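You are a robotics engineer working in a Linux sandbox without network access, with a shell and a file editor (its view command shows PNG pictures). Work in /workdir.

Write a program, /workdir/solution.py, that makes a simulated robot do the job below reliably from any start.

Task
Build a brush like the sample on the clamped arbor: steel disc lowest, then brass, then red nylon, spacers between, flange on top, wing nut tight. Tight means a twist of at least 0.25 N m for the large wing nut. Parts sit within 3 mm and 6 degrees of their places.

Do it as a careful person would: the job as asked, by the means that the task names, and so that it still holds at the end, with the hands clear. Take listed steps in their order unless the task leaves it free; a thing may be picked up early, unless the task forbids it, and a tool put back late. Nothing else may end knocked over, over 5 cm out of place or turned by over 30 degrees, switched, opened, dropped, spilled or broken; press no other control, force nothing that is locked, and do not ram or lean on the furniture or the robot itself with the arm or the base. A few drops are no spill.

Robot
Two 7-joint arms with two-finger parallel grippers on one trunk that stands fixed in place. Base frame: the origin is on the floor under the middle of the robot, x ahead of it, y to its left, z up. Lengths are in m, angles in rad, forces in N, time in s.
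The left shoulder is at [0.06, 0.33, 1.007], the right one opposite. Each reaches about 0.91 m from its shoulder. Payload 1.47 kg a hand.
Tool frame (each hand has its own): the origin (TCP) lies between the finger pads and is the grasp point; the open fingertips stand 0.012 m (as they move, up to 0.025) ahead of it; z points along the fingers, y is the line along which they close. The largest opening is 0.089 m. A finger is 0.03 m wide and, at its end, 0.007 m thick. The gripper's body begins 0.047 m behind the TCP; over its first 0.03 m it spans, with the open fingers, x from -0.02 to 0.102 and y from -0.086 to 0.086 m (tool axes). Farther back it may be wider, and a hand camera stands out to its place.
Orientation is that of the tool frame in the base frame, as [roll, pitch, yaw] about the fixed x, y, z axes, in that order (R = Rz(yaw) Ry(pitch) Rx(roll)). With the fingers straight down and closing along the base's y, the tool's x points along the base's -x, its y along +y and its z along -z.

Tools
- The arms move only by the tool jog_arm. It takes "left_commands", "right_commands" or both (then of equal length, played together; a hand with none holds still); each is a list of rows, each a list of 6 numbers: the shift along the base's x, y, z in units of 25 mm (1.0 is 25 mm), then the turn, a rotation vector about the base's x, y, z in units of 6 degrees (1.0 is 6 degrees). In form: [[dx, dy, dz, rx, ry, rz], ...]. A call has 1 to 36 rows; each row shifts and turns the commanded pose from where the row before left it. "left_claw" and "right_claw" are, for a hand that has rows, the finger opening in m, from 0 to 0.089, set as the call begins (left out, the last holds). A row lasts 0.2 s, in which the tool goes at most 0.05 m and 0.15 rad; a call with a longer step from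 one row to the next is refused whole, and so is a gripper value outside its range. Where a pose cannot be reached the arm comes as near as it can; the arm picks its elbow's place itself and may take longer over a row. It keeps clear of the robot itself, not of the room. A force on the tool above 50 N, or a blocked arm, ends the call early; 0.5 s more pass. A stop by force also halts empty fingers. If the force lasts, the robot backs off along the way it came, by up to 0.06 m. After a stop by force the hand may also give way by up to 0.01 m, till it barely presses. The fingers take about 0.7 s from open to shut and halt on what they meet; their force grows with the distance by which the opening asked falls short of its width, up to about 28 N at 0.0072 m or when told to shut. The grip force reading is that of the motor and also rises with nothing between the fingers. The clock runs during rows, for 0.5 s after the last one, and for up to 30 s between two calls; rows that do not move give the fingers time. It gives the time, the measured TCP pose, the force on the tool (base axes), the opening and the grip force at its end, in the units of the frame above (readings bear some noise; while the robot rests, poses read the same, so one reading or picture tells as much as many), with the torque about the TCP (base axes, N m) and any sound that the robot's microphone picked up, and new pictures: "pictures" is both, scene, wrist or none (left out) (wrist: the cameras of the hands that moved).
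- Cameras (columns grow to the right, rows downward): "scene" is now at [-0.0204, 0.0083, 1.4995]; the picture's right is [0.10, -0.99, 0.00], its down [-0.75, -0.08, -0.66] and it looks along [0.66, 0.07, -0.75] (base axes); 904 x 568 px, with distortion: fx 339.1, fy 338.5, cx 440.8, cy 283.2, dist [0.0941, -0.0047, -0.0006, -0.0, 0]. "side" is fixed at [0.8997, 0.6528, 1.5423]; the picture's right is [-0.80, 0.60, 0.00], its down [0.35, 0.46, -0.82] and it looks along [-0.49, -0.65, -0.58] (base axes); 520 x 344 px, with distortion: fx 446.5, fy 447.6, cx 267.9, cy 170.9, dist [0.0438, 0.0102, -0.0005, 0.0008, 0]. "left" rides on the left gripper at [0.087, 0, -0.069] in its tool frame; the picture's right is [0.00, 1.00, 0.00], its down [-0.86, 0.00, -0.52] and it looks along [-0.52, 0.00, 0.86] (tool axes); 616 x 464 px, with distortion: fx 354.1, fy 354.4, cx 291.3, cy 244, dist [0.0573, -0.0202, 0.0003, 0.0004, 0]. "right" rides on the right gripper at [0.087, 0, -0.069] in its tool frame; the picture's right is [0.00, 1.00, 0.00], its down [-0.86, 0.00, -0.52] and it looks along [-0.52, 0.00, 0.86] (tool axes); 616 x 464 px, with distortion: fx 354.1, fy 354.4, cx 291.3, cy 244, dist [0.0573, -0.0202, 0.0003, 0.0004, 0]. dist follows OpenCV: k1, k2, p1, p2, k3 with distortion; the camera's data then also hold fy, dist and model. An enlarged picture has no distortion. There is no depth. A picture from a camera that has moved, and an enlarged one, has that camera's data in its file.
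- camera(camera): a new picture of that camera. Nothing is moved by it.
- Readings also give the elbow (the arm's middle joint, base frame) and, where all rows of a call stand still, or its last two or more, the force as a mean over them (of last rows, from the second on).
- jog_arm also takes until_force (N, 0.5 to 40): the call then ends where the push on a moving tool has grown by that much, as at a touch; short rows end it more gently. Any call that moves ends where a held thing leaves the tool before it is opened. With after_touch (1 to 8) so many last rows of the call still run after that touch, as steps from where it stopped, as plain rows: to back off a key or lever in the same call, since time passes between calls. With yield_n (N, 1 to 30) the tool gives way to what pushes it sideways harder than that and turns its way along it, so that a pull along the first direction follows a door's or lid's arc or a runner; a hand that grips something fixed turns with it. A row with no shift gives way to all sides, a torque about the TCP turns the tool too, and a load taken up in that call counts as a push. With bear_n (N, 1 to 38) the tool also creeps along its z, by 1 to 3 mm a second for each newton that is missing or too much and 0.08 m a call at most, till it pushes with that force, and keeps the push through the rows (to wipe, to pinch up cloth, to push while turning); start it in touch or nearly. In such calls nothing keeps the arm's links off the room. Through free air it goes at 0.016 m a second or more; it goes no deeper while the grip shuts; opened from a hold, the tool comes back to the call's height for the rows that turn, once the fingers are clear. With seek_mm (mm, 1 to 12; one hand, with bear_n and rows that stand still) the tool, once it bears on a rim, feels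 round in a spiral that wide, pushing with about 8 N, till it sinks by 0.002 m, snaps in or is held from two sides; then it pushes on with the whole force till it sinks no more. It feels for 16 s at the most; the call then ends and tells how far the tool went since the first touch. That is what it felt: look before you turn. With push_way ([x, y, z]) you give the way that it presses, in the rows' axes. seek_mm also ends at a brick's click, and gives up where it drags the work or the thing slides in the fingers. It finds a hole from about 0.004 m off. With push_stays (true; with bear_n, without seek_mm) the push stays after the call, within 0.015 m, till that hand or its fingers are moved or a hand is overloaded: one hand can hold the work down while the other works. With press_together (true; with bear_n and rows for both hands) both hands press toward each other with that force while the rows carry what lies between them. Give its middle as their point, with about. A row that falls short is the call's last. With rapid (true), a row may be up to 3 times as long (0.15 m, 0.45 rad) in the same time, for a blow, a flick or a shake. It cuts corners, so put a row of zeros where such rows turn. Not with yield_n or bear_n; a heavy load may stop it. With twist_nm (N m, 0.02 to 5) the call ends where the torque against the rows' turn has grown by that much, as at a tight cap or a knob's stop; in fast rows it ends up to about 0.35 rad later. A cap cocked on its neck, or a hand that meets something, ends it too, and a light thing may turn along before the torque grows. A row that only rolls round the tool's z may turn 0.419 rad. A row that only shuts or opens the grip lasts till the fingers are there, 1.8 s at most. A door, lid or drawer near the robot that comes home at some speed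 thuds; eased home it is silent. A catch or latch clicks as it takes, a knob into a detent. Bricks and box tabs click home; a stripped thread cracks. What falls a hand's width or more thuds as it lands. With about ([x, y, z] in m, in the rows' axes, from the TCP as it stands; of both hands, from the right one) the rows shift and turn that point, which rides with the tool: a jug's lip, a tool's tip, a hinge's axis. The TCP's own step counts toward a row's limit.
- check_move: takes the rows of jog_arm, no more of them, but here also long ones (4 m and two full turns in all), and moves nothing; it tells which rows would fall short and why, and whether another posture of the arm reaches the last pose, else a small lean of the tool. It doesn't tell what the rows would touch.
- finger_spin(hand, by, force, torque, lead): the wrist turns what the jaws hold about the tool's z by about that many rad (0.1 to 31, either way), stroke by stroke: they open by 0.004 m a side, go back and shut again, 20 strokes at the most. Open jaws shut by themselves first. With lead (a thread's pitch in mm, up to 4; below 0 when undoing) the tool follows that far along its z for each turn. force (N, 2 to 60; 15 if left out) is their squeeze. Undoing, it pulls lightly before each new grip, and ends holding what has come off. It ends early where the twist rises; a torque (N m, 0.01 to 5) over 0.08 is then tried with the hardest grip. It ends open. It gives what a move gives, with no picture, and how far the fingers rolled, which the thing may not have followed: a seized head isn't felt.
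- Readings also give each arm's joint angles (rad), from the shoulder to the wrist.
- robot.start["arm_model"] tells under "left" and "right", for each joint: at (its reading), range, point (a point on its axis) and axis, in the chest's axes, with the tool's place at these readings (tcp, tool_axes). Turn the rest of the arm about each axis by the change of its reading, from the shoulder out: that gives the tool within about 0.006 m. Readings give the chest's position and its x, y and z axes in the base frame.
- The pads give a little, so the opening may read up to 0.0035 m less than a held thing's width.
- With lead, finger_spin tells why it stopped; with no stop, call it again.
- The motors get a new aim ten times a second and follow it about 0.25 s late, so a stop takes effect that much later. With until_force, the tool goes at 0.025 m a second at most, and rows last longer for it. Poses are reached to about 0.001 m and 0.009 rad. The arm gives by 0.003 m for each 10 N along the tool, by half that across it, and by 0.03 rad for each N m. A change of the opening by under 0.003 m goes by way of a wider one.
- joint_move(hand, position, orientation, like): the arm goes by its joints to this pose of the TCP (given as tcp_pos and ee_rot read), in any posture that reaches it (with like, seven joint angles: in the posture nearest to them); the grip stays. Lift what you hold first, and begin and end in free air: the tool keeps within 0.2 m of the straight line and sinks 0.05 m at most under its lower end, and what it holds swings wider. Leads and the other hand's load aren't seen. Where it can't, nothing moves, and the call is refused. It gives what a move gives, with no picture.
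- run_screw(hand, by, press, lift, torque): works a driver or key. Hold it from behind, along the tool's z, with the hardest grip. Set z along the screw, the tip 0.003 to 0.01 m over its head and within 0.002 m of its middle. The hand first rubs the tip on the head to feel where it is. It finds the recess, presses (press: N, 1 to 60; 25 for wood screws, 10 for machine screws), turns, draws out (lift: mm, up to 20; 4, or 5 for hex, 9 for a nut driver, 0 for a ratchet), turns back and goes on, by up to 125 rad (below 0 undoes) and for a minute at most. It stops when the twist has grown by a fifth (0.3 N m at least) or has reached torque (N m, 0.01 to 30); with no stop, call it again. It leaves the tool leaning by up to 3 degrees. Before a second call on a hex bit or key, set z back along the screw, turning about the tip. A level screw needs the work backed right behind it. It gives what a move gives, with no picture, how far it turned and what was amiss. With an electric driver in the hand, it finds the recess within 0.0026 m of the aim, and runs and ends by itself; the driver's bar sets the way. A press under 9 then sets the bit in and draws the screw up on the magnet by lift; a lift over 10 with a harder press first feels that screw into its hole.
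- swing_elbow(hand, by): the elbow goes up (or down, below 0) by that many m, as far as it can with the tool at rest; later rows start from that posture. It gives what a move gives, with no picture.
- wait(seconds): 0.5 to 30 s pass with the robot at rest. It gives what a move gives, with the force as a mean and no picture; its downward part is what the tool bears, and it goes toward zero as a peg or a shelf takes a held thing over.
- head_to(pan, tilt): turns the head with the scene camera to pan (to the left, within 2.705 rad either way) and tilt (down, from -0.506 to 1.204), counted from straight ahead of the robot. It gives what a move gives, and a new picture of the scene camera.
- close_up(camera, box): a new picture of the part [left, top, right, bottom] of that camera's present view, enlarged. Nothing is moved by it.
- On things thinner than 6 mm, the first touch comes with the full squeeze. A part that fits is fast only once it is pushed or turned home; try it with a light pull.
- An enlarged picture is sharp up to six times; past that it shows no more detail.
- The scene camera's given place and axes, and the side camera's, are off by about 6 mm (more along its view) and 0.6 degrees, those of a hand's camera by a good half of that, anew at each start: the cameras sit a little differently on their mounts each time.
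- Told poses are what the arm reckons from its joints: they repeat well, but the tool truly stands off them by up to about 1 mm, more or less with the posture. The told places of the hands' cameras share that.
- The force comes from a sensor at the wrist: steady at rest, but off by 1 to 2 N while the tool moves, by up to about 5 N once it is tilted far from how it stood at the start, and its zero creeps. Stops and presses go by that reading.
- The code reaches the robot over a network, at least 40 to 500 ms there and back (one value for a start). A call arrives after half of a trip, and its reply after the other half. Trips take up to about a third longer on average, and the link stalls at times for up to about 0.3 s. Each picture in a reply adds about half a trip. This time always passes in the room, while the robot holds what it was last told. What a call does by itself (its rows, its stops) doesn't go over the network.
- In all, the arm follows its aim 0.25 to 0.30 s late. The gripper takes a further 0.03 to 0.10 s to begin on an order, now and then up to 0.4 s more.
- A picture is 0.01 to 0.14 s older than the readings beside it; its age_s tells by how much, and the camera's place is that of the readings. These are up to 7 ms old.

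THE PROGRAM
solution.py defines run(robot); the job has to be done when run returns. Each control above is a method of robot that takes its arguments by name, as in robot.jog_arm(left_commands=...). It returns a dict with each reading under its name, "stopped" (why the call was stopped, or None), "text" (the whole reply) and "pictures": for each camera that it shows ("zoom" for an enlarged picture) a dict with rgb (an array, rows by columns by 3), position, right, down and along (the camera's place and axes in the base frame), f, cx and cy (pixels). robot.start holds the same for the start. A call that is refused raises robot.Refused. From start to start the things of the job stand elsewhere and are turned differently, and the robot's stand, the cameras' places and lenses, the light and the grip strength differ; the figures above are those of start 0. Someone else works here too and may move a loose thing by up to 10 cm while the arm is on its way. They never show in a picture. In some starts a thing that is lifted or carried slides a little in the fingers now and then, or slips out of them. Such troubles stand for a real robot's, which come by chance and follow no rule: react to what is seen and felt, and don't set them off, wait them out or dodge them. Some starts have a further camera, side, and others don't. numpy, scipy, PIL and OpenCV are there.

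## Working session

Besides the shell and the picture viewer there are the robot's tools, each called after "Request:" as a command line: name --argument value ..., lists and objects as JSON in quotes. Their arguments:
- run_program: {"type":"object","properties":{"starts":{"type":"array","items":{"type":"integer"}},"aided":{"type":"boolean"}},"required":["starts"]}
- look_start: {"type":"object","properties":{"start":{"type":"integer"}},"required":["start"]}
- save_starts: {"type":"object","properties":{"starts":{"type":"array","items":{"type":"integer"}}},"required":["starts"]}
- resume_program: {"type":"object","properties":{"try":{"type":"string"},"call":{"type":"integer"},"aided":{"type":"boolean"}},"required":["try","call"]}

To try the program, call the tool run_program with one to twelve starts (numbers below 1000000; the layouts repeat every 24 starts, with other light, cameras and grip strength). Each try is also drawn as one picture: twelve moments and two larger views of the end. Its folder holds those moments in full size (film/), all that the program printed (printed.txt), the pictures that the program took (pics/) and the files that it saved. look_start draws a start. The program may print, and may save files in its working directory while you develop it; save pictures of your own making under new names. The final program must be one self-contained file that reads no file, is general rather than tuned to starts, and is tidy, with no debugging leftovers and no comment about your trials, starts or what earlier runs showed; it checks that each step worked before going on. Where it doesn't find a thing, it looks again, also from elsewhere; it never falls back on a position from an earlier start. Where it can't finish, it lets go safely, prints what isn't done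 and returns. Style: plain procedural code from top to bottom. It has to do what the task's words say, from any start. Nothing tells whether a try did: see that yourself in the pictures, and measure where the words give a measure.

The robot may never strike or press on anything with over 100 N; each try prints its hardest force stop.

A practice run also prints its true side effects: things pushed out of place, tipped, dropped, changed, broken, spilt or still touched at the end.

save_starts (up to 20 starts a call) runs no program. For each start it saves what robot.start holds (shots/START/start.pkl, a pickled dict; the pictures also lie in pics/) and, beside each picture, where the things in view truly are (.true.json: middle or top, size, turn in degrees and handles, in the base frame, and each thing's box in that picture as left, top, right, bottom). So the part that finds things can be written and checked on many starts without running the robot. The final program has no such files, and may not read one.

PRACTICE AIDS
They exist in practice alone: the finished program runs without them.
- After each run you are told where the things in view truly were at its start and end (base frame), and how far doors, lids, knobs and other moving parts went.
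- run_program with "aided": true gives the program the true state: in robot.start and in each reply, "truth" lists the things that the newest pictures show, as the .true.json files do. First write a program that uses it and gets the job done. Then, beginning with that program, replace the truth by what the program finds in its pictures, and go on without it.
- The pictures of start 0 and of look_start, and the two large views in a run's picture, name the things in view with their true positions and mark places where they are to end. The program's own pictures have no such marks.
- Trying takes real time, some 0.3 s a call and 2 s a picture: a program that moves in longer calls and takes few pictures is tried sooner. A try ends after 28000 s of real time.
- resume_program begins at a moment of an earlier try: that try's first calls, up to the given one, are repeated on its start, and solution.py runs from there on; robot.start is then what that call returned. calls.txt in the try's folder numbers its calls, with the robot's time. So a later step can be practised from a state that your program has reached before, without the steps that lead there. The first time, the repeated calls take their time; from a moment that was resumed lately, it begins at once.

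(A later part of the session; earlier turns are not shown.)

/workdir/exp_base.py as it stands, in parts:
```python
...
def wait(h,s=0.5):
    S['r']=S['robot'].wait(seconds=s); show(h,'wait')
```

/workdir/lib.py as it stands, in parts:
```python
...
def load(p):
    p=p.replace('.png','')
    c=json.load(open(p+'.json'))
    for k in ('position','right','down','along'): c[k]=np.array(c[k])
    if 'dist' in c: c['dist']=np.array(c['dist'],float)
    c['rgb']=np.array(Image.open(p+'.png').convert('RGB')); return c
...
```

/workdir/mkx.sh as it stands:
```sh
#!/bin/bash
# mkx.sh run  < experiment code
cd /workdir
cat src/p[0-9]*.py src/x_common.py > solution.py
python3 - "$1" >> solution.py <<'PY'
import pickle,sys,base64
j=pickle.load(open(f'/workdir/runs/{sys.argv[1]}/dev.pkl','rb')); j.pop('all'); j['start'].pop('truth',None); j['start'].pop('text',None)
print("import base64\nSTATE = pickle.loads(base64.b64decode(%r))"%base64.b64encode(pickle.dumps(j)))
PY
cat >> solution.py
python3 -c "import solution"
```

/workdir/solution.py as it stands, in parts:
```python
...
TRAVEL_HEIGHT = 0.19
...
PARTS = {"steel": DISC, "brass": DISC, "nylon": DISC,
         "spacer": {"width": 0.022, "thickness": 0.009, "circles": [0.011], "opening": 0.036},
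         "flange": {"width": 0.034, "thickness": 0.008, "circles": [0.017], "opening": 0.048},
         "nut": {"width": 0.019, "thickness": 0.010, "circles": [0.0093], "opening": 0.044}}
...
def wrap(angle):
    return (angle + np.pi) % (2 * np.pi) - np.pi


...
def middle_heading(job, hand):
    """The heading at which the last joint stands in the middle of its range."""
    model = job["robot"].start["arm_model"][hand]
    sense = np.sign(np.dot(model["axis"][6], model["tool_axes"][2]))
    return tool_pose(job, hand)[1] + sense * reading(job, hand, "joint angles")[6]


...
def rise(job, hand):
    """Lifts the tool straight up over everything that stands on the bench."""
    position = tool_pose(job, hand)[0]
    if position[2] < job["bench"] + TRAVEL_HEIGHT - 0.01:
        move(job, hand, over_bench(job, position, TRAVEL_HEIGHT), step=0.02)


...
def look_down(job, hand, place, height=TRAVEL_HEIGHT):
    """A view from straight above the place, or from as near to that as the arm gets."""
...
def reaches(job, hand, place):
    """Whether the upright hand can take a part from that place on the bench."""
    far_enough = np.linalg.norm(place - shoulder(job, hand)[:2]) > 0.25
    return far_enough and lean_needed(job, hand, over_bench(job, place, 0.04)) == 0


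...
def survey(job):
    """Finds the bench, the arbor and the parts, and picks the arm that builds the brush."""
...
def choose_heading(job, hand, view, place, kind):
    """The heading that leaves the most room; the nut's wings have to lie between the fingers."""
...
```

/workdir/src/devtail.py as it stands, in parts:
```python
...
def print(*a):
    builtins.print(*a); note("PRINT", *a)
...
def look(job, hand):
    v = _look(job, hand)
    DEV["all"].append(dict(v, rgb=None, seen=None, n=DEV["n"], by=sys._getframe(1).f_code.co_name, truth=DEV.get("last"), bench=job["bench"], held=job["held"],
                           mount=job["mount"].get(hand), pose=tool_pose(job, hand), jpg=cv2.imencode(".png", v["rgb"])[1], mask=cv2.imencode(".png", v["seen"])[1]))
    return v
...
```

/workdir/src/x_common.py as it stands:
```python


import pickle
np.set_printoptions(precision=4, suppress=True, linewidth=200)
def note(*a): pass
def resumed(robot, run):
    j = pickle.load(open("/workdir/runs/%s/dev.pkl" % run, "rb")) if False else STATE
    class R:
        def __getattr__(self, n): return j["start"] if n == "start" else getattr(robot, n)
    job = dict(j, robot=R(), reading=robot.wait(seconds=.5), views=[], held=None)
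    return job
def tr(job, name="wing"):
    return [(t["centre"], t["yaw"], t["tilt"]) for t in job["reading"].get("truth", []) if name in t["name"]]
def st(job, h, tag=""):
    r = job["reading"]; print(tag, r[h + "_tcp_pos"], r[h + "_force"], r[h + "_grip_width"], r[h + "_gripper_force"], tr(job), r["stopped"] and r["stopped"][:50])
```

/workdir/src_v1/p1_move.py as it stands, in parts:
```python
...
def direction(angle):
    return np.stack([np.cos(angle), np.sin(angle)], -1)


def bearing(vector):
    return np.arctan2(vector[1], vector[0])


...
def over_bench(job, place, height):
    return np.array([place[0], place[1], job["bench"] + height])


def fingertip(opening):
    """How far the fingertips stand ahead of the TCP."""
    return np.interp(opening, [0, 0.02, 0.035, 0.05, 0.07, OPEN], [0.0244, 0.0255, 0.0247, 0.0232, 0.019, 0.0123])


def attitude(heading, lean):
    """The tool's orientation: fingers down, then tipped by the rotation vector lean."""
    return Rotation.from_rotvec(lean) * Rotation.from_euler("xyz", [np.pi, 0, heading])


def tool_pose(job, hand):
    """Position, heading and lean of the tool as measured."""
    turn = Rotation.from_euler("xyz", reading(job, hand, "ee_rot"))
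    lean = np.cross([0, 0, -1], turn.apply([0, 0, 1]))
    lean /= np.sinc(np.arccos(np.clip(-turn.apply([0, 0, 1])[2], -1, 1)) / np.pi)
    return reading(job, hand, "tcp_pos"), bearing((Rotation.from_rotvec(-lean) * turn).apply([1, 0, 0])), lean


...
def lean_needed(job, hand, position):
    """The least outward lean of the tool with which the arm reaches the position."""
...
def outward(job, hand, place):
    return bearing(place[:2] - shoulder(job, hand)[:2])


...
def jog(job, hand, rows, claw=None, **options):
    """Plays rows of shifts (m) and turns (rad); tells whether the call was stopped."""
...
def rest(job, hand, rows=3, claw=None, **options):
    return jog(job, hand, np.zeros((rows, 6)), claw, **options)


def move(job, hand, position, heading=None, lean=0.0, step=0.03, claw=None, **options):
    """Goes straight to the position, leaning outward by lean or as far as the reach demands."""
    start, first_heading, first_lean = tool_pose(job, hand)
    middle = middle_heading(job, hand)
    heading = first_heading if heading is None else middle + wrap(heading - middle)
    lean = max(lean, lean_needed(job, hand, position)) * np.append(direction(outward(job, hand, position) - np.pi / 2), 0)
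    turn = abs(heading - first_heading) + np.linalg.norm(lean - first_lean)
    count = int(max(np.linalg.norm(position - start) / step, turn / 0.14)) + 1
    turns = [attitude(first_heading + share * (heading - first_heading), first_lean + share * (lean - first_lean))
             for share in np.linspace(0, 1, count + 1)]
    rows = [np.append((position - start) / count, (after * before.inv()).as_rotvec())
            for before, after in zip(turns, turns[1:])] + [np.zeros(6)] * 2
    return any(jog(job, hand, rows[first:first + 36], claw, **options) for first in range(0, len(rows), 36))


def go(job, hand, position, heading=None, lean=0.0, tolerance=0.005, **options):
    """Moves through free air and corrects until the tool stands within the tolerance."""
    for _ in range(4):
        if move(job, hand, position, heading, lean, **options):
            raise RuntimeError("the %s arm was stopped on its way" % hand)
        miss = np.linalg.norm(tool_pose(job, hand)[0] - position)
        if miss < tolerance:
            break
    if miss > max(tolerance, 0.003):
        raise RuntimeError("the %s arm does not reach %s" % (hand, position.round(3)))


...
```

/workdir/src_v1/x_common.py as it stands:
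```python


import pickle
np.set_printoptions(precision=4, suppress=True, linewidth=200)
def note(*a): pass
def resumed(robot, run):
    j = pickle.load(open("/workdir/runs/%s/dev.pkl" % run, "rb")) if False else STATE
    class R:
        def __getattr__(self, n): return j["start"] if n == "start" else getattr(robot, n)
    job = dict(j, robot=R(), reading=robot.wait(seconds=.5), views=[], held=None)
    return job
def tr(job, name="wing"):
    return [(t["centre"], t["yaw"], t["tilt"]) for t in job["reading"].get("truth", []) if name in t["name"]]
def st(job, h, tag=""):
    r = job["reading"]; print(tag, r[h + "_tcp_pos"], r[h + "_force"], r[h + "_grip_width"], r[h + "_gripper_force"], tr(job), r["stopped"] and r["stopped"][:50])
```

Request:
resume_program --try "022_start160" --call 214 --aided true

```text
start 160: the program ran to its end; ended at 517 s after 20 calls; force stops 0; side effects: wb nut is still touched; picture: runs/025_start160/film.png
truly, at the start (base frame, m): steel brush disc middle [0.41, 0.024, 0.855], turned -80.0 degrees; arbor spacer middle [0.465, -0.18, 0.854], turned -105.0 degrees; brass brush disc middle [0.498, 0.14, 0.855], turned -107.0 degrees; arbor spacer middle [0.359, 0.155, 0.854], turned -89.0 degrees; nylon brush disc middle [0.587, -0.036, 0.855], turned -54.0 degrees; clamping flange middle [0.42, -0.087, 0.854], turned -12.0 degrees; large wing nut middle [0.5, -0.288, 0.861], turned -80.0 degrees; mounted brush sample middle [0.425, -0.322, 0.915], turned -96.0 degrees; safety goggles middle [0.63, -0.17, 0.887], turned -90.0 degrees; steel bar middle [0.59, 0.13, 0.856], turned -90.0 degrees
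truly, at the end (base frame, m): steel brush disc middle [0.495, -0.06, 0.905], turned -66.0 degrees; arbor spacer middle [0.495, -0.06, 0.933], turned -70.0 degrees; brass brush disc middle [0.495, -0.06, 0.924], turned 142.0 degrees; arbor spacer middle [0.495, -0.06, 0.914], turned -52.0 degrees; nylon brush disc middle [0.495, -0.06, 0.943], turned -70.0 degrees; clamping flange middle [0.495, -0.06, 0.952], turned -164.0 degrees; large wing nut middle [0.386, -0.103, 0.881], turned -104.0 degrees; mounted brush sample middle [0.425, -0.322, 0.915], turned -96.0 degrees; safety goggles middle [0.63, -0.17, 0.887], turned -90.0 degrees; steel bar middle [0.59, 0.13, 0.856], turned -90.0 degrees; wire wheel switch middle [0.717, -0.088, 0.885], turned to -0.0 degrees (shut 0.0, open 35.0); steel bar middle [0.64, 0.13, 0.856], turned -87.0 degrees; wire wheel middle [0.8, 0.002, 0.98], turned to 0.0 degrees (shut 0.0, open 360.0)
truly, parts that move: wire wheel switch turns from 0 (shut) to 35 (open) degrees: -0 at the start, -0 to -0 on the way, -0 at the end; wire wheel turns from 0 (shut) to 360 (open) degrees: 0 at the start, 0 to 0 on the way, 0 at the end
near [0.3809, -0.1008, 0.9009] [0.0, 0.1, -0.1] 0.0616 0.0 [([0.387, -0.103, 0.857], -104.0, 121)] None
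0.85022
w0.05 [0.3811, -0.1021, 0.8739] [0.2, -0.3, -0.3] 0.0496 0.0 [([0.387, -0.103, 0.857], -104.0, 121)] None
w0.0465 [0.3811, -0.1021, 0.874] [0.2, 0.0, -0.2] 0.0472 1.8 [([0.387, -0.103, 0.857], -103.0, 121)] None
w0.0432 [0.3811, -0.1021, 0.874] [0.4, 0.0, 0.2] 0.0472 12.3 [([0.387, -0.103, 0.857], -103.0, 121)] None
up [0.3808, -0.1016, 0.9107] [0.4, -0.1, -0.8] 0.0472 12.2 [([0.387, -0.103, 0.894], -103.0, 120)] None
up [0.3808, -0.1016, 0.9107] [0.4, -0.1, -0.8] 0.0472 12.2 [([0.387, -0.103, 0.894], -103.0, 120)] None
wait [0.3807, -0.1016, 0.9105] [0.2, 0.0, -0.7] 0.0472 12.4 [([0.387, -0.103, 0.894], -103.0, 120)] None
down [0.3809, -0.1012, 0.8748] [0.1, -0.2, -0.5] 0.0472 12.4 [([0.387, -0.103, 0.858], -104.0, 120)] None
w0.0485 [0.381, -0.1011, 0.8749] [0.4, -0.2, -0.3] 0.0488 0.1 [([0.386, -0.103, 0.857], -104.0, 121)] None
w0.0452 [0.381, -0.1011, 0.8749] [0.2, -0.1, -0.1] 0.0472 6.2 [([0.387, -0.102, 0.857], -104.0, 120)] None
up [0.3813, -0.1013, 0.8993] [0.1, -0.1, -0.9] 0.0476 5.8 [([0.386, -0.102, 0.881], -104.0, 117)] None
up [0.3813, -0.1013, 0.8993] [0.1, -0.1, -0.9] 0.0476 5.8 [([0.386, -0.102, 0.881], -104.0, 117)] None
wait [0.3812, -0.1014, 0.8992] [0.1, 0.1, -0.6] 0.0476 6.2 [([0.386, -0.103, 0.881], -104.0, 117)] None
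```

```bash
cd /workdir && ./mkx.sh 022_start160 <<'EOF'
def run(robot):
    job=resumed(robot,""); h="right"; job["bench"]=job["bench_for"][h]
    p=np.array([.381,-.1015]); hd=np.radians(-14); foot=.85022
    for w in (.046,.0465,.0468,.047):
        move(job,h,np.append(p,foot+fingertip(.046)+.0015),hd,step=.002,until_force=3); st(job,h,"down")
        rest(job,h,4,claw=.051)
        move(job,h,np.append(p,foot+fingertip(.046)+.0008),hd)
        rest(job,h,5,claw=w); st(job,h,"w%g"%w)
        move(job,h,over_bench(job,p,.05),hd,step=.005); st(job,h,"up")
        job["reading"]=robot.wait(seconds=3); st(job,h,"wait")
        jog(job,h,[[0,0,.02,0,0,0],[0]*6,[0,0,-.02,0,0,0],[0]*6]*4); st(job,h,"shaken")
EOF
```

```text
(no output)
```

Request:
resume_program --try "025_start160" --call 234 --aided true

```text
start 160: the program ran to its end; ended at 591 s after 29 calls; force stops 0; side effects: none; picture: runs/026_start160/film.png
truly, at the start (base frame, m): steel brush disc middle [0.41, 0.024, 0.855], turned -80.0 degrees; arbor spacer middle [0.465, -0.18, 0.854], turned -105.0 degrees; brass brush disc middle [0.498, 0.14, 0.855], turned -107.0 degrees; arbor spacer middle [0.359, 0.155, 0.854], turned -89.0 degrees; nylon brush disc middle [0.587, -0.036, 0.855], turned -54.0 degrees; clamping flange middle [0.42, -0.087, 0.854], turned -12.0 degrees; large wing nut middle [0.5, -0.288, 0.861], turned -80.0 degrees; mounted brush sample middle [0.425, -0.322, 0.915], turned -96.0 degrees; safety goggles middle [0.63, -0.17, 0.887], turned -90.0 degrees; steel bar middle [0.59, 0.13, 0.856], turned -90.0 degrees
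truly, at the end (base frame, m): steel brush disc middle [0.495, -0.06, 0.905], turned -66.0 degrees; brass brush disc middle [0.495, -0.06, 0.924], turned 142.0 degrees; nylon brush disc middle [0.495, -0.06, 0.943], turned -70.0 degrees; clamping flange middle [0.495, -0.06, 0.952], turned -164.0 degrees; large wing nut middle [0.389, -0.103, 0.859], turned -100.0 degrees; mounted brush sample middle [0.425, -0.322, 0.915], turned -96.0 degrees; safety goggles middle [0.63, -0.17, 0.887], turned -90.0 degrees; steel bar middle [0.59, 0.13, 0.856], turned -90.0 degrees; wire wheel switch middle [0.717, -0.088, 0.885], turned to -0.0 degrees (shut 0.0, open 35.0); steel bar middle [0.64, 0.13, 0.856], turned -87.0 degrees; wire wheel middle [0.8, 0.002, 0.98], turned to 0.0 degrees (shut 0.0, open 360.0)
truly, parts that move: wire wheel switch turns from 0 (shut) to 35 (open) degrees: -0 at the start, -0 to -0 on the way, -0 at the end; wire wheel turns from 0 (shut) to 360 (open) degrees: 0 at the start, 0 to 0 on the way, 0 at the end
down [0.381, -0.1015, 0.8758] [0.3, 0.1, -0.4] 0.0472 5.7 [([0.386, -0.103, 0.858], -103.0, 120)] None
w0.046 [0.3809, -0.1016, 0.8749] [0.4, 0.0, -0.4] 0.0472 3.4 [([0.386, -0.103, 0.857], -103.0, 120)] None
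up [0.3811, -0.1014, 0.8995] [0.3, -0.1, -0.6] 0.0472 3.0 [([0.386, -0.102, 0.882], -103.0, 120)] None
wait [0.381, -0.1014, 0.8994] [0.3, 0.1, -0.7] 0.0472 3.6 [([0.386, -0.103, 0.882], -103.0, 120)] None
shaken [0.3803, -0.1012, 0.8996] [0.3, 0.2, -0.5] 0.0472 3.0 [([0.385, -0.102, 0.882], -103.0, 120)] None
down [0.3826, -0.1017, 0.8747] [0.1, -0.2, 0.6] 0.0472 3.2 [([0.387, -0.103, 0.857], -103.0, 120)] None
w0.0465 [0.3807, -0.1013, 0.8748] [0.4, 0.0, -0.1] 0.0472 2.8 [([0.387, -0.103, 0.857], -103.0, 120)] None
up [0.3811, -0.1013, 0.8992] [0.0, 0.0, -0.6] 0.0472 2.6 [([0.387, -0.103, 0.882], -103.0, 119)] None
wait [0.3811, -0.1014, 0.8991] [0.2, 0.2, -0.5] 0.0472 2.7 [([0.387, -0.103, 0.882], -103.0, 119)] None
shaken [0.381, -0.1018, 0.8995] [0.3, 0.3, -0.3] 0.0472 3.0 [([0.387, -0.103, 0.882], -103.0, 119)] None
down [0.3813, -0.1013, 0.8747] [0.3, 0.0, 0.0] 0.0472 2.8 [([0.388, -0.103, 0.857], -103.0, 121)] None
w0.0468 [0.381, -0.1015, 0.8747] [0.2, 0.0, -0.3] 0.0472 0.1 [([0.388, -0.103, 0.857], -103.0, 121)] None
up [0.3811, -0.102, 0.9] [-0.1, 0.1, -0.2] 0.0472 0.0 [([0.389, -0.101, 0.859], -102.0, 90)] None
wait [0.381, -0.102, 0.8998] [0.2, 0.0, -0.3] 0.0472 0.1 [([0.389, -0.101, 0.859], -102.0, 90)] None
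shaken [0.3807, -0.101, 0.8998] [0.0, 0.2, -0.2] 0.0472 0.0 [([0.389, -0.101, 0.859], -102.0, 90)] None
down [0.3812, -0.1012, 0.8768] [0.3, 0.5, -0.1] 0.0472 0.1 [([0.389, -0.101, 0.859], -102.0, 90)] stopped in row 15 (right hand): the force on the t
w0.047 [0.3812, -0.1012, 0.8749] [0.3, 0.2, -0.3] 0.0472 0.1 [([0.389, -0.102, 0.859], -101.0, 90)] None
up [0.3812, -0.1016, 0.8995] [0.0, 0.0, -0.6] 0.0472 0.0 [([0.389, -0.103, 0.859], -100.0, 90)] None
wait [0.3811, -0.1016, 0.8995] [0.1, 0.4, -0.3] 0.0472 0.0 [([0.389, -0.103, 0.859], -100.0, 90)] None
shaken [0.3805, -0.1018, 0.8996] [0.0, 0.3, -0.1] 0.0472 0.1 [([0.389, -0.103, 0.859], -100.0, 90)] None
```

```bash
cd /workdir && python3 - <<'EOF'
import pickle,numpy as np
for r in ['020_start120','020_start138','022_start145','022_start151','022_start156','022_start160','022_start147','022_start158','022_start165']:
    j=pickle.load(open(f'/workdir/runs/{r}/dev.pkl','rb'))
    print(r, j['arbor'].round(3)); last={}
    for v in j['all']:
        for t in v['truth'] or []:
            if any(k in t['name'] for k in ('disc','spacer','flange','wing')):
                key=(t['name'],tuple(t['centre']),t.get('tilt'))
                if key not in last and t['centre'][2]<.88 and v['n']>25 and v['by']=='look_down': print('   ',v['n'],t['name'],t['centre'],t.get('tilt'), round(np.hypot(*(np.array(t['centre'][:2])-j['arbor'])),3))
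                last[key]=1 if t['centre'][2]<.88 and (v['n']<=25 or v['by']=='look_down') else last.get(key) 
                if last[key] is None: del last[key]
    print('  end',[(t['name'][:6],t.get('tilt')) for t in j['all'][-1]['truth'] if t.get('tilt')])
EOF
```

```text
020_start120 [ 0.594 -0.06 ]
    74 wing nut [0.884, 0.252, 0.874] 0 0.426
    86 brass brush disc [0.637, 0.126, 0.855] 0 0.19
    214 large wing nut [0.499, -0.113, 0.861] 0 0.109
  end [('safety', 1)]
020_start138 [0.695 0.09 ]
    75 wing nut [0.984, 0.402, 0.874] 0 0.426
    151 nylon brush disc [0.702, 0.192, 0.855] 0 0.102
    217 clamping flange [0.686, -0.036, 0.854] 0 0.126
    248 clamping flange [0.584, 0.14, 0.854] 0 0.121
    293 large wing nut [0.656, 0.048, 0.857] 121 0.057
  end [('large ', 121), ('safety', 1)]
022_start145 [ 0.645 -0.01 ]
    82 wing nut [0.934, 0.302, 0.874] 0 0.425
    115 brass brush disc [0.534, 0.04, 0.855] 0 0.122
    156 arbor spacer [0.645, 0.076, 0.854] 0 0.086
    180 arbor spacer [0.565, 0.081, 0.854] 0 0.121
    224 nylon brush disc [0.593, 0.088, 0.855] 0 0.111
  end [('safety', 1)]
022_start151 [ 0.594 -0.009]
    73 wing nut [0.884, 0.302, 0.874] 0 0.425
    103 brass brush disc [0.616, 0.21, 0.855] 0 0.22
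    123 brass brush disc [0.523, 0.193, 0.855] 0 0.214
  end [('safety', 1)]
022_start156 [0.595 0.089]
    36 steel brush disc [0.491, 0.177, 0.855] 0 0.136
    51 steel brush disc [0.492, 0.179, 0.855] 0 0.137
    66 steel brush disc [0.491, 0.18, 0.855] 0 0.138
    120 wing nut [0.884, 0.402, 0.874] 0 0.425
  end [('safety', 1)]
022_start160 [ 0.495 -0.06 ]
    205 large wing nut [0.387, -0.103, 0.857] 121 0.117
    230 wing nut [0.784, 0.252, 0.874] 0 0.425
  end [('large ', 121), ('safety', 1)]
022_start147 [ 0.645 -0.11 ]
    29 steel brush disc [0.524, 0.019, 0.855] 0 0.177
    86 wing nut [0.934, 0.202, 0.874] 0 0.425
    122 brass brush disc [0.544, -0.01, 0.855] 0 0.142
  end [('safety', 1)]
022_start158 [0.496 0.09 ]
    47 wing nut [0.784, 0.402, 0.874] 0 0.424
    106 arbor spacer [0.388, 0.021, 0.854] 0 0.128
  end [('safety', 1)]
022_start165 [ 0.595 -0.01 ]
    78 brass brush disc [0.628, 0.281, 0.855] 0 0.292
  end [('safety', 1)]
```

```bash
cd /workdir && python3 - <<'EOF'
p='src/p1_move.py'; s=open(p).read()
s=s.replace('''def move(job, hand, position, heading=None, lean=0.0, step=0.03, claw=None, **options):
    """Goes straight to the position, leaning outward by lean or as far as the reach demands."""''','''def move(job, hand, position, heading=None, pitch=0.0, step=0.03, claw=None, **options):
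    """Goes straight to the position, the fingers pitched toward the heading and leaning outward if the reach demands."""''')
s=s.replace('''    lean = max(lean, lean_needed(job, hand, position)) * np.append(direction(outward(job, hand, position) - np.pi / 2), 0)
''','''    away = outward(job, hand, position)
    lean = tipping(heading, pitch) + tipping(away, max(0, lean_needed(job, hand, position) - max(0, pitch * np.cos(heading - away))))
''')
s=s.replace('''def attitude(heading, lean):''','''def tipping(toward, angle):
    """The rotation vector that tips the fingers from straight down toward that bearing."""
    return angle * np.append(direction(toward - np.pi / 2), 0)


def attitude(heading, lean):''')
s=s.replace("def go(job, hand, position, heading=None, lean=0.0,","def go(job, hand, position, heading=None, pitch=0.0,").replace("if move(job, hand, position, heading, lean, **options):","if move(job, hand, position, heading, pitch, **options):")
open(p,'w').write(s)
EOF
./mkx.sh 022_start160 <<'EOF'
def run(robot):
    job=resumed(robot,""); h="right"; job["bench"]=job["bench_for"][h]
    def q(tag): st(job,h,tag); print("     ",job["reading"][h+"_joint angles"],job["reading"][h+"_elbow"],[l[:150] for l in job["reading"]["text"].split("\n") if "reach" in l])
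    p=np.array([.381,-.1015]); hd=np.radians(166); pitch=-.52
    go(job,h,over_bench(job,p,.19),hd,claw=.062)
    R=attitude(hd,tipping(hd,pitch)); tip=fingertip(.062)
    grip=np.array([.0155-.003,0,fingertip(.046)-.003])
    tcp=over_bench(job,p,.004)-R.apply(grip)
    go(job,h,tcp+[0,0,.15],hd,pitch)
    go(job,h,tcp+[0,0,.02],hd,pitch,tolerance=.001); q("above")
    move(job,h,tcp-[0,0,.008],hd,pitch,step=.001,until_force=3); q("touch"); print(tcp)
    z=tool_pose(job,h)[0][2]+(fingertip(.046)-tip)*np.cos(pitch)+.0006
    move(job,h,np.append(tcp[:2],z),hd,pitch)
    rest(job,h,1,claw=.03); q("grip")
    pickle.dump(look(job,h),open("grip.pkl","wb"))
    move(job,h,tcp+[0,0,.12],hd,pitch,step=.02); q("up")
    pickle.dump(look(job,h),open("up.pkl","wb"))
    spot=np.array([.42,-.18]); hd=outward(job,h,spot); pitch=1.05
    go(job,h,over_bench(job,spot,.19),hd); q("over")
    go(job,h,over_bench(job,spot,.19),hd,pitch); q("pitched")
    R=attitude(hd,tipping(hd,pitch))
    tcp=over_bench(job,spot,.021)-R.apply(grip)
    move(job,h,tcp+[0,0,.02],hd,pitch,step=.005,until_force=4); q("low")
    move(job,h,tcp-[0,0,.01],hd,pitch,step=.001,until_force=2); q("touch"); print(tcp)
    pickle.dump(look(job,h),open("down.pkl","wb"))
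    rest(job,h,4,claw=.062); q("open")
    move(job,h,tcp+[0,0,.15],hd,pitch,step=.02); q("away")
EOF
```

```text
(no output)
```

Request:
resume_program --try "022_start160" --call 214 --aided true

```text
start 160: the program ran to its end; ended at 522 s after 17 calls; force stops 0; side effects: none; picture: runs/027_start160/film.png
truly, at the start (base frame, m): steel brush disc middle [0.41, 0.024, 0.855], turned -80.0 degrees; arbor spacer middle [0.465, -0.18, 0.854], turned -105.0 degrees; brass brush disc middle [0.498, 0.14, 0.855], turned -107.0 degrees; arbor spacer middle [0.359, 0.155, 0.854], turned -89.0 degrees; nylon brush disc middle [0.587, -0.036, 0.855], turned -54.0 degrees; clamping flange middle [0.42, -0.087, 0.854], turned -12.0 degrees; large wing nut middle [0.5, -0.288, 0.861], turned -80.0 degrees; mounted brush sample middle [0.425, -0.322, 0.915], turned -96.0 degrees; safety goggles middle [0.63, -0.17, 0.887], turned -90.0 degrees; steel bar middle [0.59, 0.13, 0.856], turned -90.0 degrees
truly, at the end (base frame, m): steel brush disc middle [0.495, -0.06, 0.905], turned -66.0 degrees; brass brush disc middle [0.495, -0.06, 0.924], turned 142.0 degrees; nylon brush disc middle [0.495, -0.06, 0.943], turned -70.0 degrees; clamping flange middle [0.495, -0.06, 0.952], turned -164.0 degrees; large wing nut middle [0.413, -0.183, 0.861], turned 113.0 degrees; mounted brush sample middle [0.425, -0.322, 0.915], turned -96.0 degrees; safety goggles middle [0.63, -0.17, 0.887], turned -90.0 degrees; wire wheel switch middle [0.717, -0.088, 0.885], turned to -0.0 degrees (shut 0.0, open 35.0); steel bar middle [0.59, 0.13, 0.856], turned -90.0 degrees; steel bar middle [0.64, 0.13, 0.856], turned -87.0 degrees; wire wheel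 middle [0.8, 0.002, 0.98], turned to 0.0 degrees (shut 0.0, open 360.0)
truly, parts that move: wire wheel switch turns from 0 (shut) to 35 (open) degrees: -0 at the start, -0 to -0 on the way, -0 at the end; wire wheel turns from 0 (shut) to 360 (open) degrees: 0 at the start, 0 to 0 on the way, 0 at the end
above [0.3809, -0.1023, 0.8977] [0.3, -0.1, -0.2] 0.0616 0.1 [([0.387, -0.103, 0.857], -104.0, 121)] None
      [0.412, -0.318, 0.358, 2.669, -0.621, 0.578, -1.632] [0.0121, -0.331, 1.301] []
touch [0.3818, -0.1016, 0.8757] [-0.1, -0.2, 0.5] 0.0616 0.1 [([0.387, -0.103, 0.857], -104.0, 121)] stopped in row 26 (right hand): the force on the t
      [0.365, -0.255, 0.394, 2.679, -0.733, 0.524, -1.522] [0.0282, -0.3209, 1.303] []
[ 0.3816 -0.1016  0.8778]
grip [0.3818, -0.1018, 0.8788] [0.3, 0.0, -0.1] 0.0472 28.3 [([0.387, -0.103, 0.858], -104.0, 119)] None
      [0.372, -0.265, 0.387, 2.681, -0.719, 0.524, -1.545] [0.0249, -0.3222, 1.3019] []
up [0.3812, -0.102, 0.9975] [0.2, -0.1, -0.6] 0.0472 28.0 [([0.384, -0.103, 0.974], -104.0, 116)] None
      [0.525, -0.489, 0.267, 2.525, -0.419, 0.853, -1.876] [-0.027, -0.365, 1.2891] []
over [0.4209, -0.1795, 1.0389] [0.1, 0.3, -0.5] 0.0472 27.9 [([0.429, -0.176, 1.017], 113.0, 86)] None
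      [0.084, -0.309, 0.271, 2.136, 0.082, 1.306, -0.073] [0.0178, -0.3191, 1.3021] []
pitched [0.4203, -0.1797, 1.0399] [0.2, -0.3, -0.7] 0.0472 27.1 [([0.441, -0.171, 1.036], 113.0, 26)] None
      [0.426, -0.819, 0.124, 3.035, 0.457, -0.131, -0.314] [-0.1051, -0.398, 1.245] []
low [0.398, -0.1895, 0.8916] [0.0, -0.1, -0.5] 0.0472 28.8 [([0.419, -0.181, 0.888], 113.0, 26)] None
      [-0.211, -0.665, 0.862, 2.958, 2.805, 0.415, -2.34] [-0.0818, -0.2589, 1.2591] []
touch [0.3985, -0.1889, 0.875] [0.2, 0.1, 0.2] 0.0472 28.5 [([0.419, -0.18, 0.872], 113.0, 26)] stopped in row 19 (right hand): the force on the t
      [-0.278, -0.609, 0.92, 2.964, 2.887, 0.478, -2.433] [-0.065, -0.2511, 1.2648] []
[ 0.3978 -0.1893  0.8701]
open [0.3985, -0.1889, 0.875] [0.4, -0.1, -0.4] 0.0624 0.0 [([0.413, -0.183, 0.861], 113.0, 0)] None
      [-0.278, -0.609, 0.92, 2.964, 2.887, 0.478, -2.433] [-0.065, -0.2511, 1.2648] []
away [0.3981, -0.1897, 1.0197] [0.4, 0.1, -0.4] 0.0624 0.1 [([0.413, -0.183, 0.861], 113.0, 0)] None
      [0.443, -0.766, 0.251, 2.786, 2.262, -0.145, -1.998] [-0.0962, -0.39, 1.2529] []
```

```bash
cd /workdir && cat > src/x_drop.py <<'EOF'


import pickle
np.set_printoptions(precision=3, suppress=True, linewidth=200)
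def note(*a): pass
KEY={'steel brush disc':'steel','brass brush disc':'brass','nylon brush disc':'nylon','arbor spacer':'spacer','clamping flange':'flange','large wing nut':'nut'}
def pack(job,v,truth): return dict(v,rgb=None,seen=None,jpg=cv2.imencode(".png",v["rgb"])[1],mask=cv2.imencode(".png",v["seen"])[1],truth=truth)
def run(robot):
    job = {"robot": robot, "reading": robot.start, "hand": None, "views": [], "mount": {}, "bench_for": {}, "parts": [], "blocked": [], "held": None, "built": []}
    survey(job); h=job["builder"]
    rng=np.random.default_rng(int(job["arbor"][0]*1e6)%1000)
    out={"survey":[pack(job,v,None) for v in job["views"]],"views":[],"job":{k:v for k,v in job.items() if k not in("robot","reading","views")},"start":{k:v for k,v in robot.start.items() if k!="pictures"}}
    def see(p,height=TRAVEL_HEIGHT):
        v=look_down(job,h,p,height); t=[t for t in robot.wait(seconds=.5)["truth"] if t["name"] in KEY]
        out["views"].append(pack(job,v,t)); return v,t
    for trial in range(16):
        try:
            v,T=see(job["arbor"],.26)
            T=[t for t in T if t["centre"][2]<.875 and t["centre"][2]>.8 and np.hypot(*(t["centre"][:2]-job["arbor"]))>(.095 if t["tilt"]>5 and t["tilt"]<175 else .056) and reaches(job,h,np.array(t["centre"][:2]))]
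            w=np.array([{"nut":6,"spacer":1.5,"flange":2}.get(KEY[t["name"]],.7) for t in T]); t=T[rng.choice(len(T),p=w/w.sum())]
            kind=KEY[t["name"]]; p=np.array(t["centre"][:2])
            v=look_down(job,h,p); go(job,h,over_bench(job,p,.19))
            op=PARTS[kind]["opening"]
            if kind=="nut" and t["tilt"]>5:
                op=.062; m=middle_heading(job,h); hd=m+wrap(2*(np.radians(t["yaw"])+np.pi/2-m))/2
            else: hd=choose_heading(job,h,v,p,kind)
            go(job,h,over_bench(job,p,.19),hd,claw=op)
            move(job,h,over_bench(job,p,fingertip(op)+.002),hd,step=.005,until_force=4)
            rest(job,h,1,claw=0); rise(job,h)
            near=rng.random()<(.4 if kind=="nut" else .9)
            q=job["arbor"]+direction(rng.uniform(0,6.28))*(rng.uniform(.006,.045) if near else rng.uniform(.06,.12))
            go(job,h,over_bench(job,q,.19),middle_heading(job,h)+rng.uniform(-2,2),rng.uniform(-.3,.3),tolerance=.02)
            rest(job,h,8,claw=.07)
            v,T2=see(job["arbor"],.26)
            new=[u for u in T2 if u["name"]==t["name"]]
            u=min(new,key=lambda u:np.hypot(*(u["centre"][:2]-q))) if new else None
            print(kind,"near" if near else "far",np.round(np.hypot(*(q-job["arbor"])),3),"->",u and (u["centre"],u["tilt"],round(float(np.hypot(*(u["centre"][:2]-job["arbor"]))),3),round(float(np.hypot(*(u["centre"][:2]-q))),3)))
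            if u and 5<u["tilt"]<175 or u and u["centre"][2]>.862:
                see(np.array(u["centre"][:2])); see(np.array(u["centre"][:2])+.1*direction(rng.uniform(0,6.28)),.24)
        except Exception as e:
            print("err",repr(e)[:80]); rest(job,h,3,claw=.07); rise(job,h)
    pickle.dump(out,open("drops.pkl","wb"))
EOF
cat src/p[0-9]*.py src/x_drop.py > solution.py; python3 -c "import solution"
```

```text
(no output)
```

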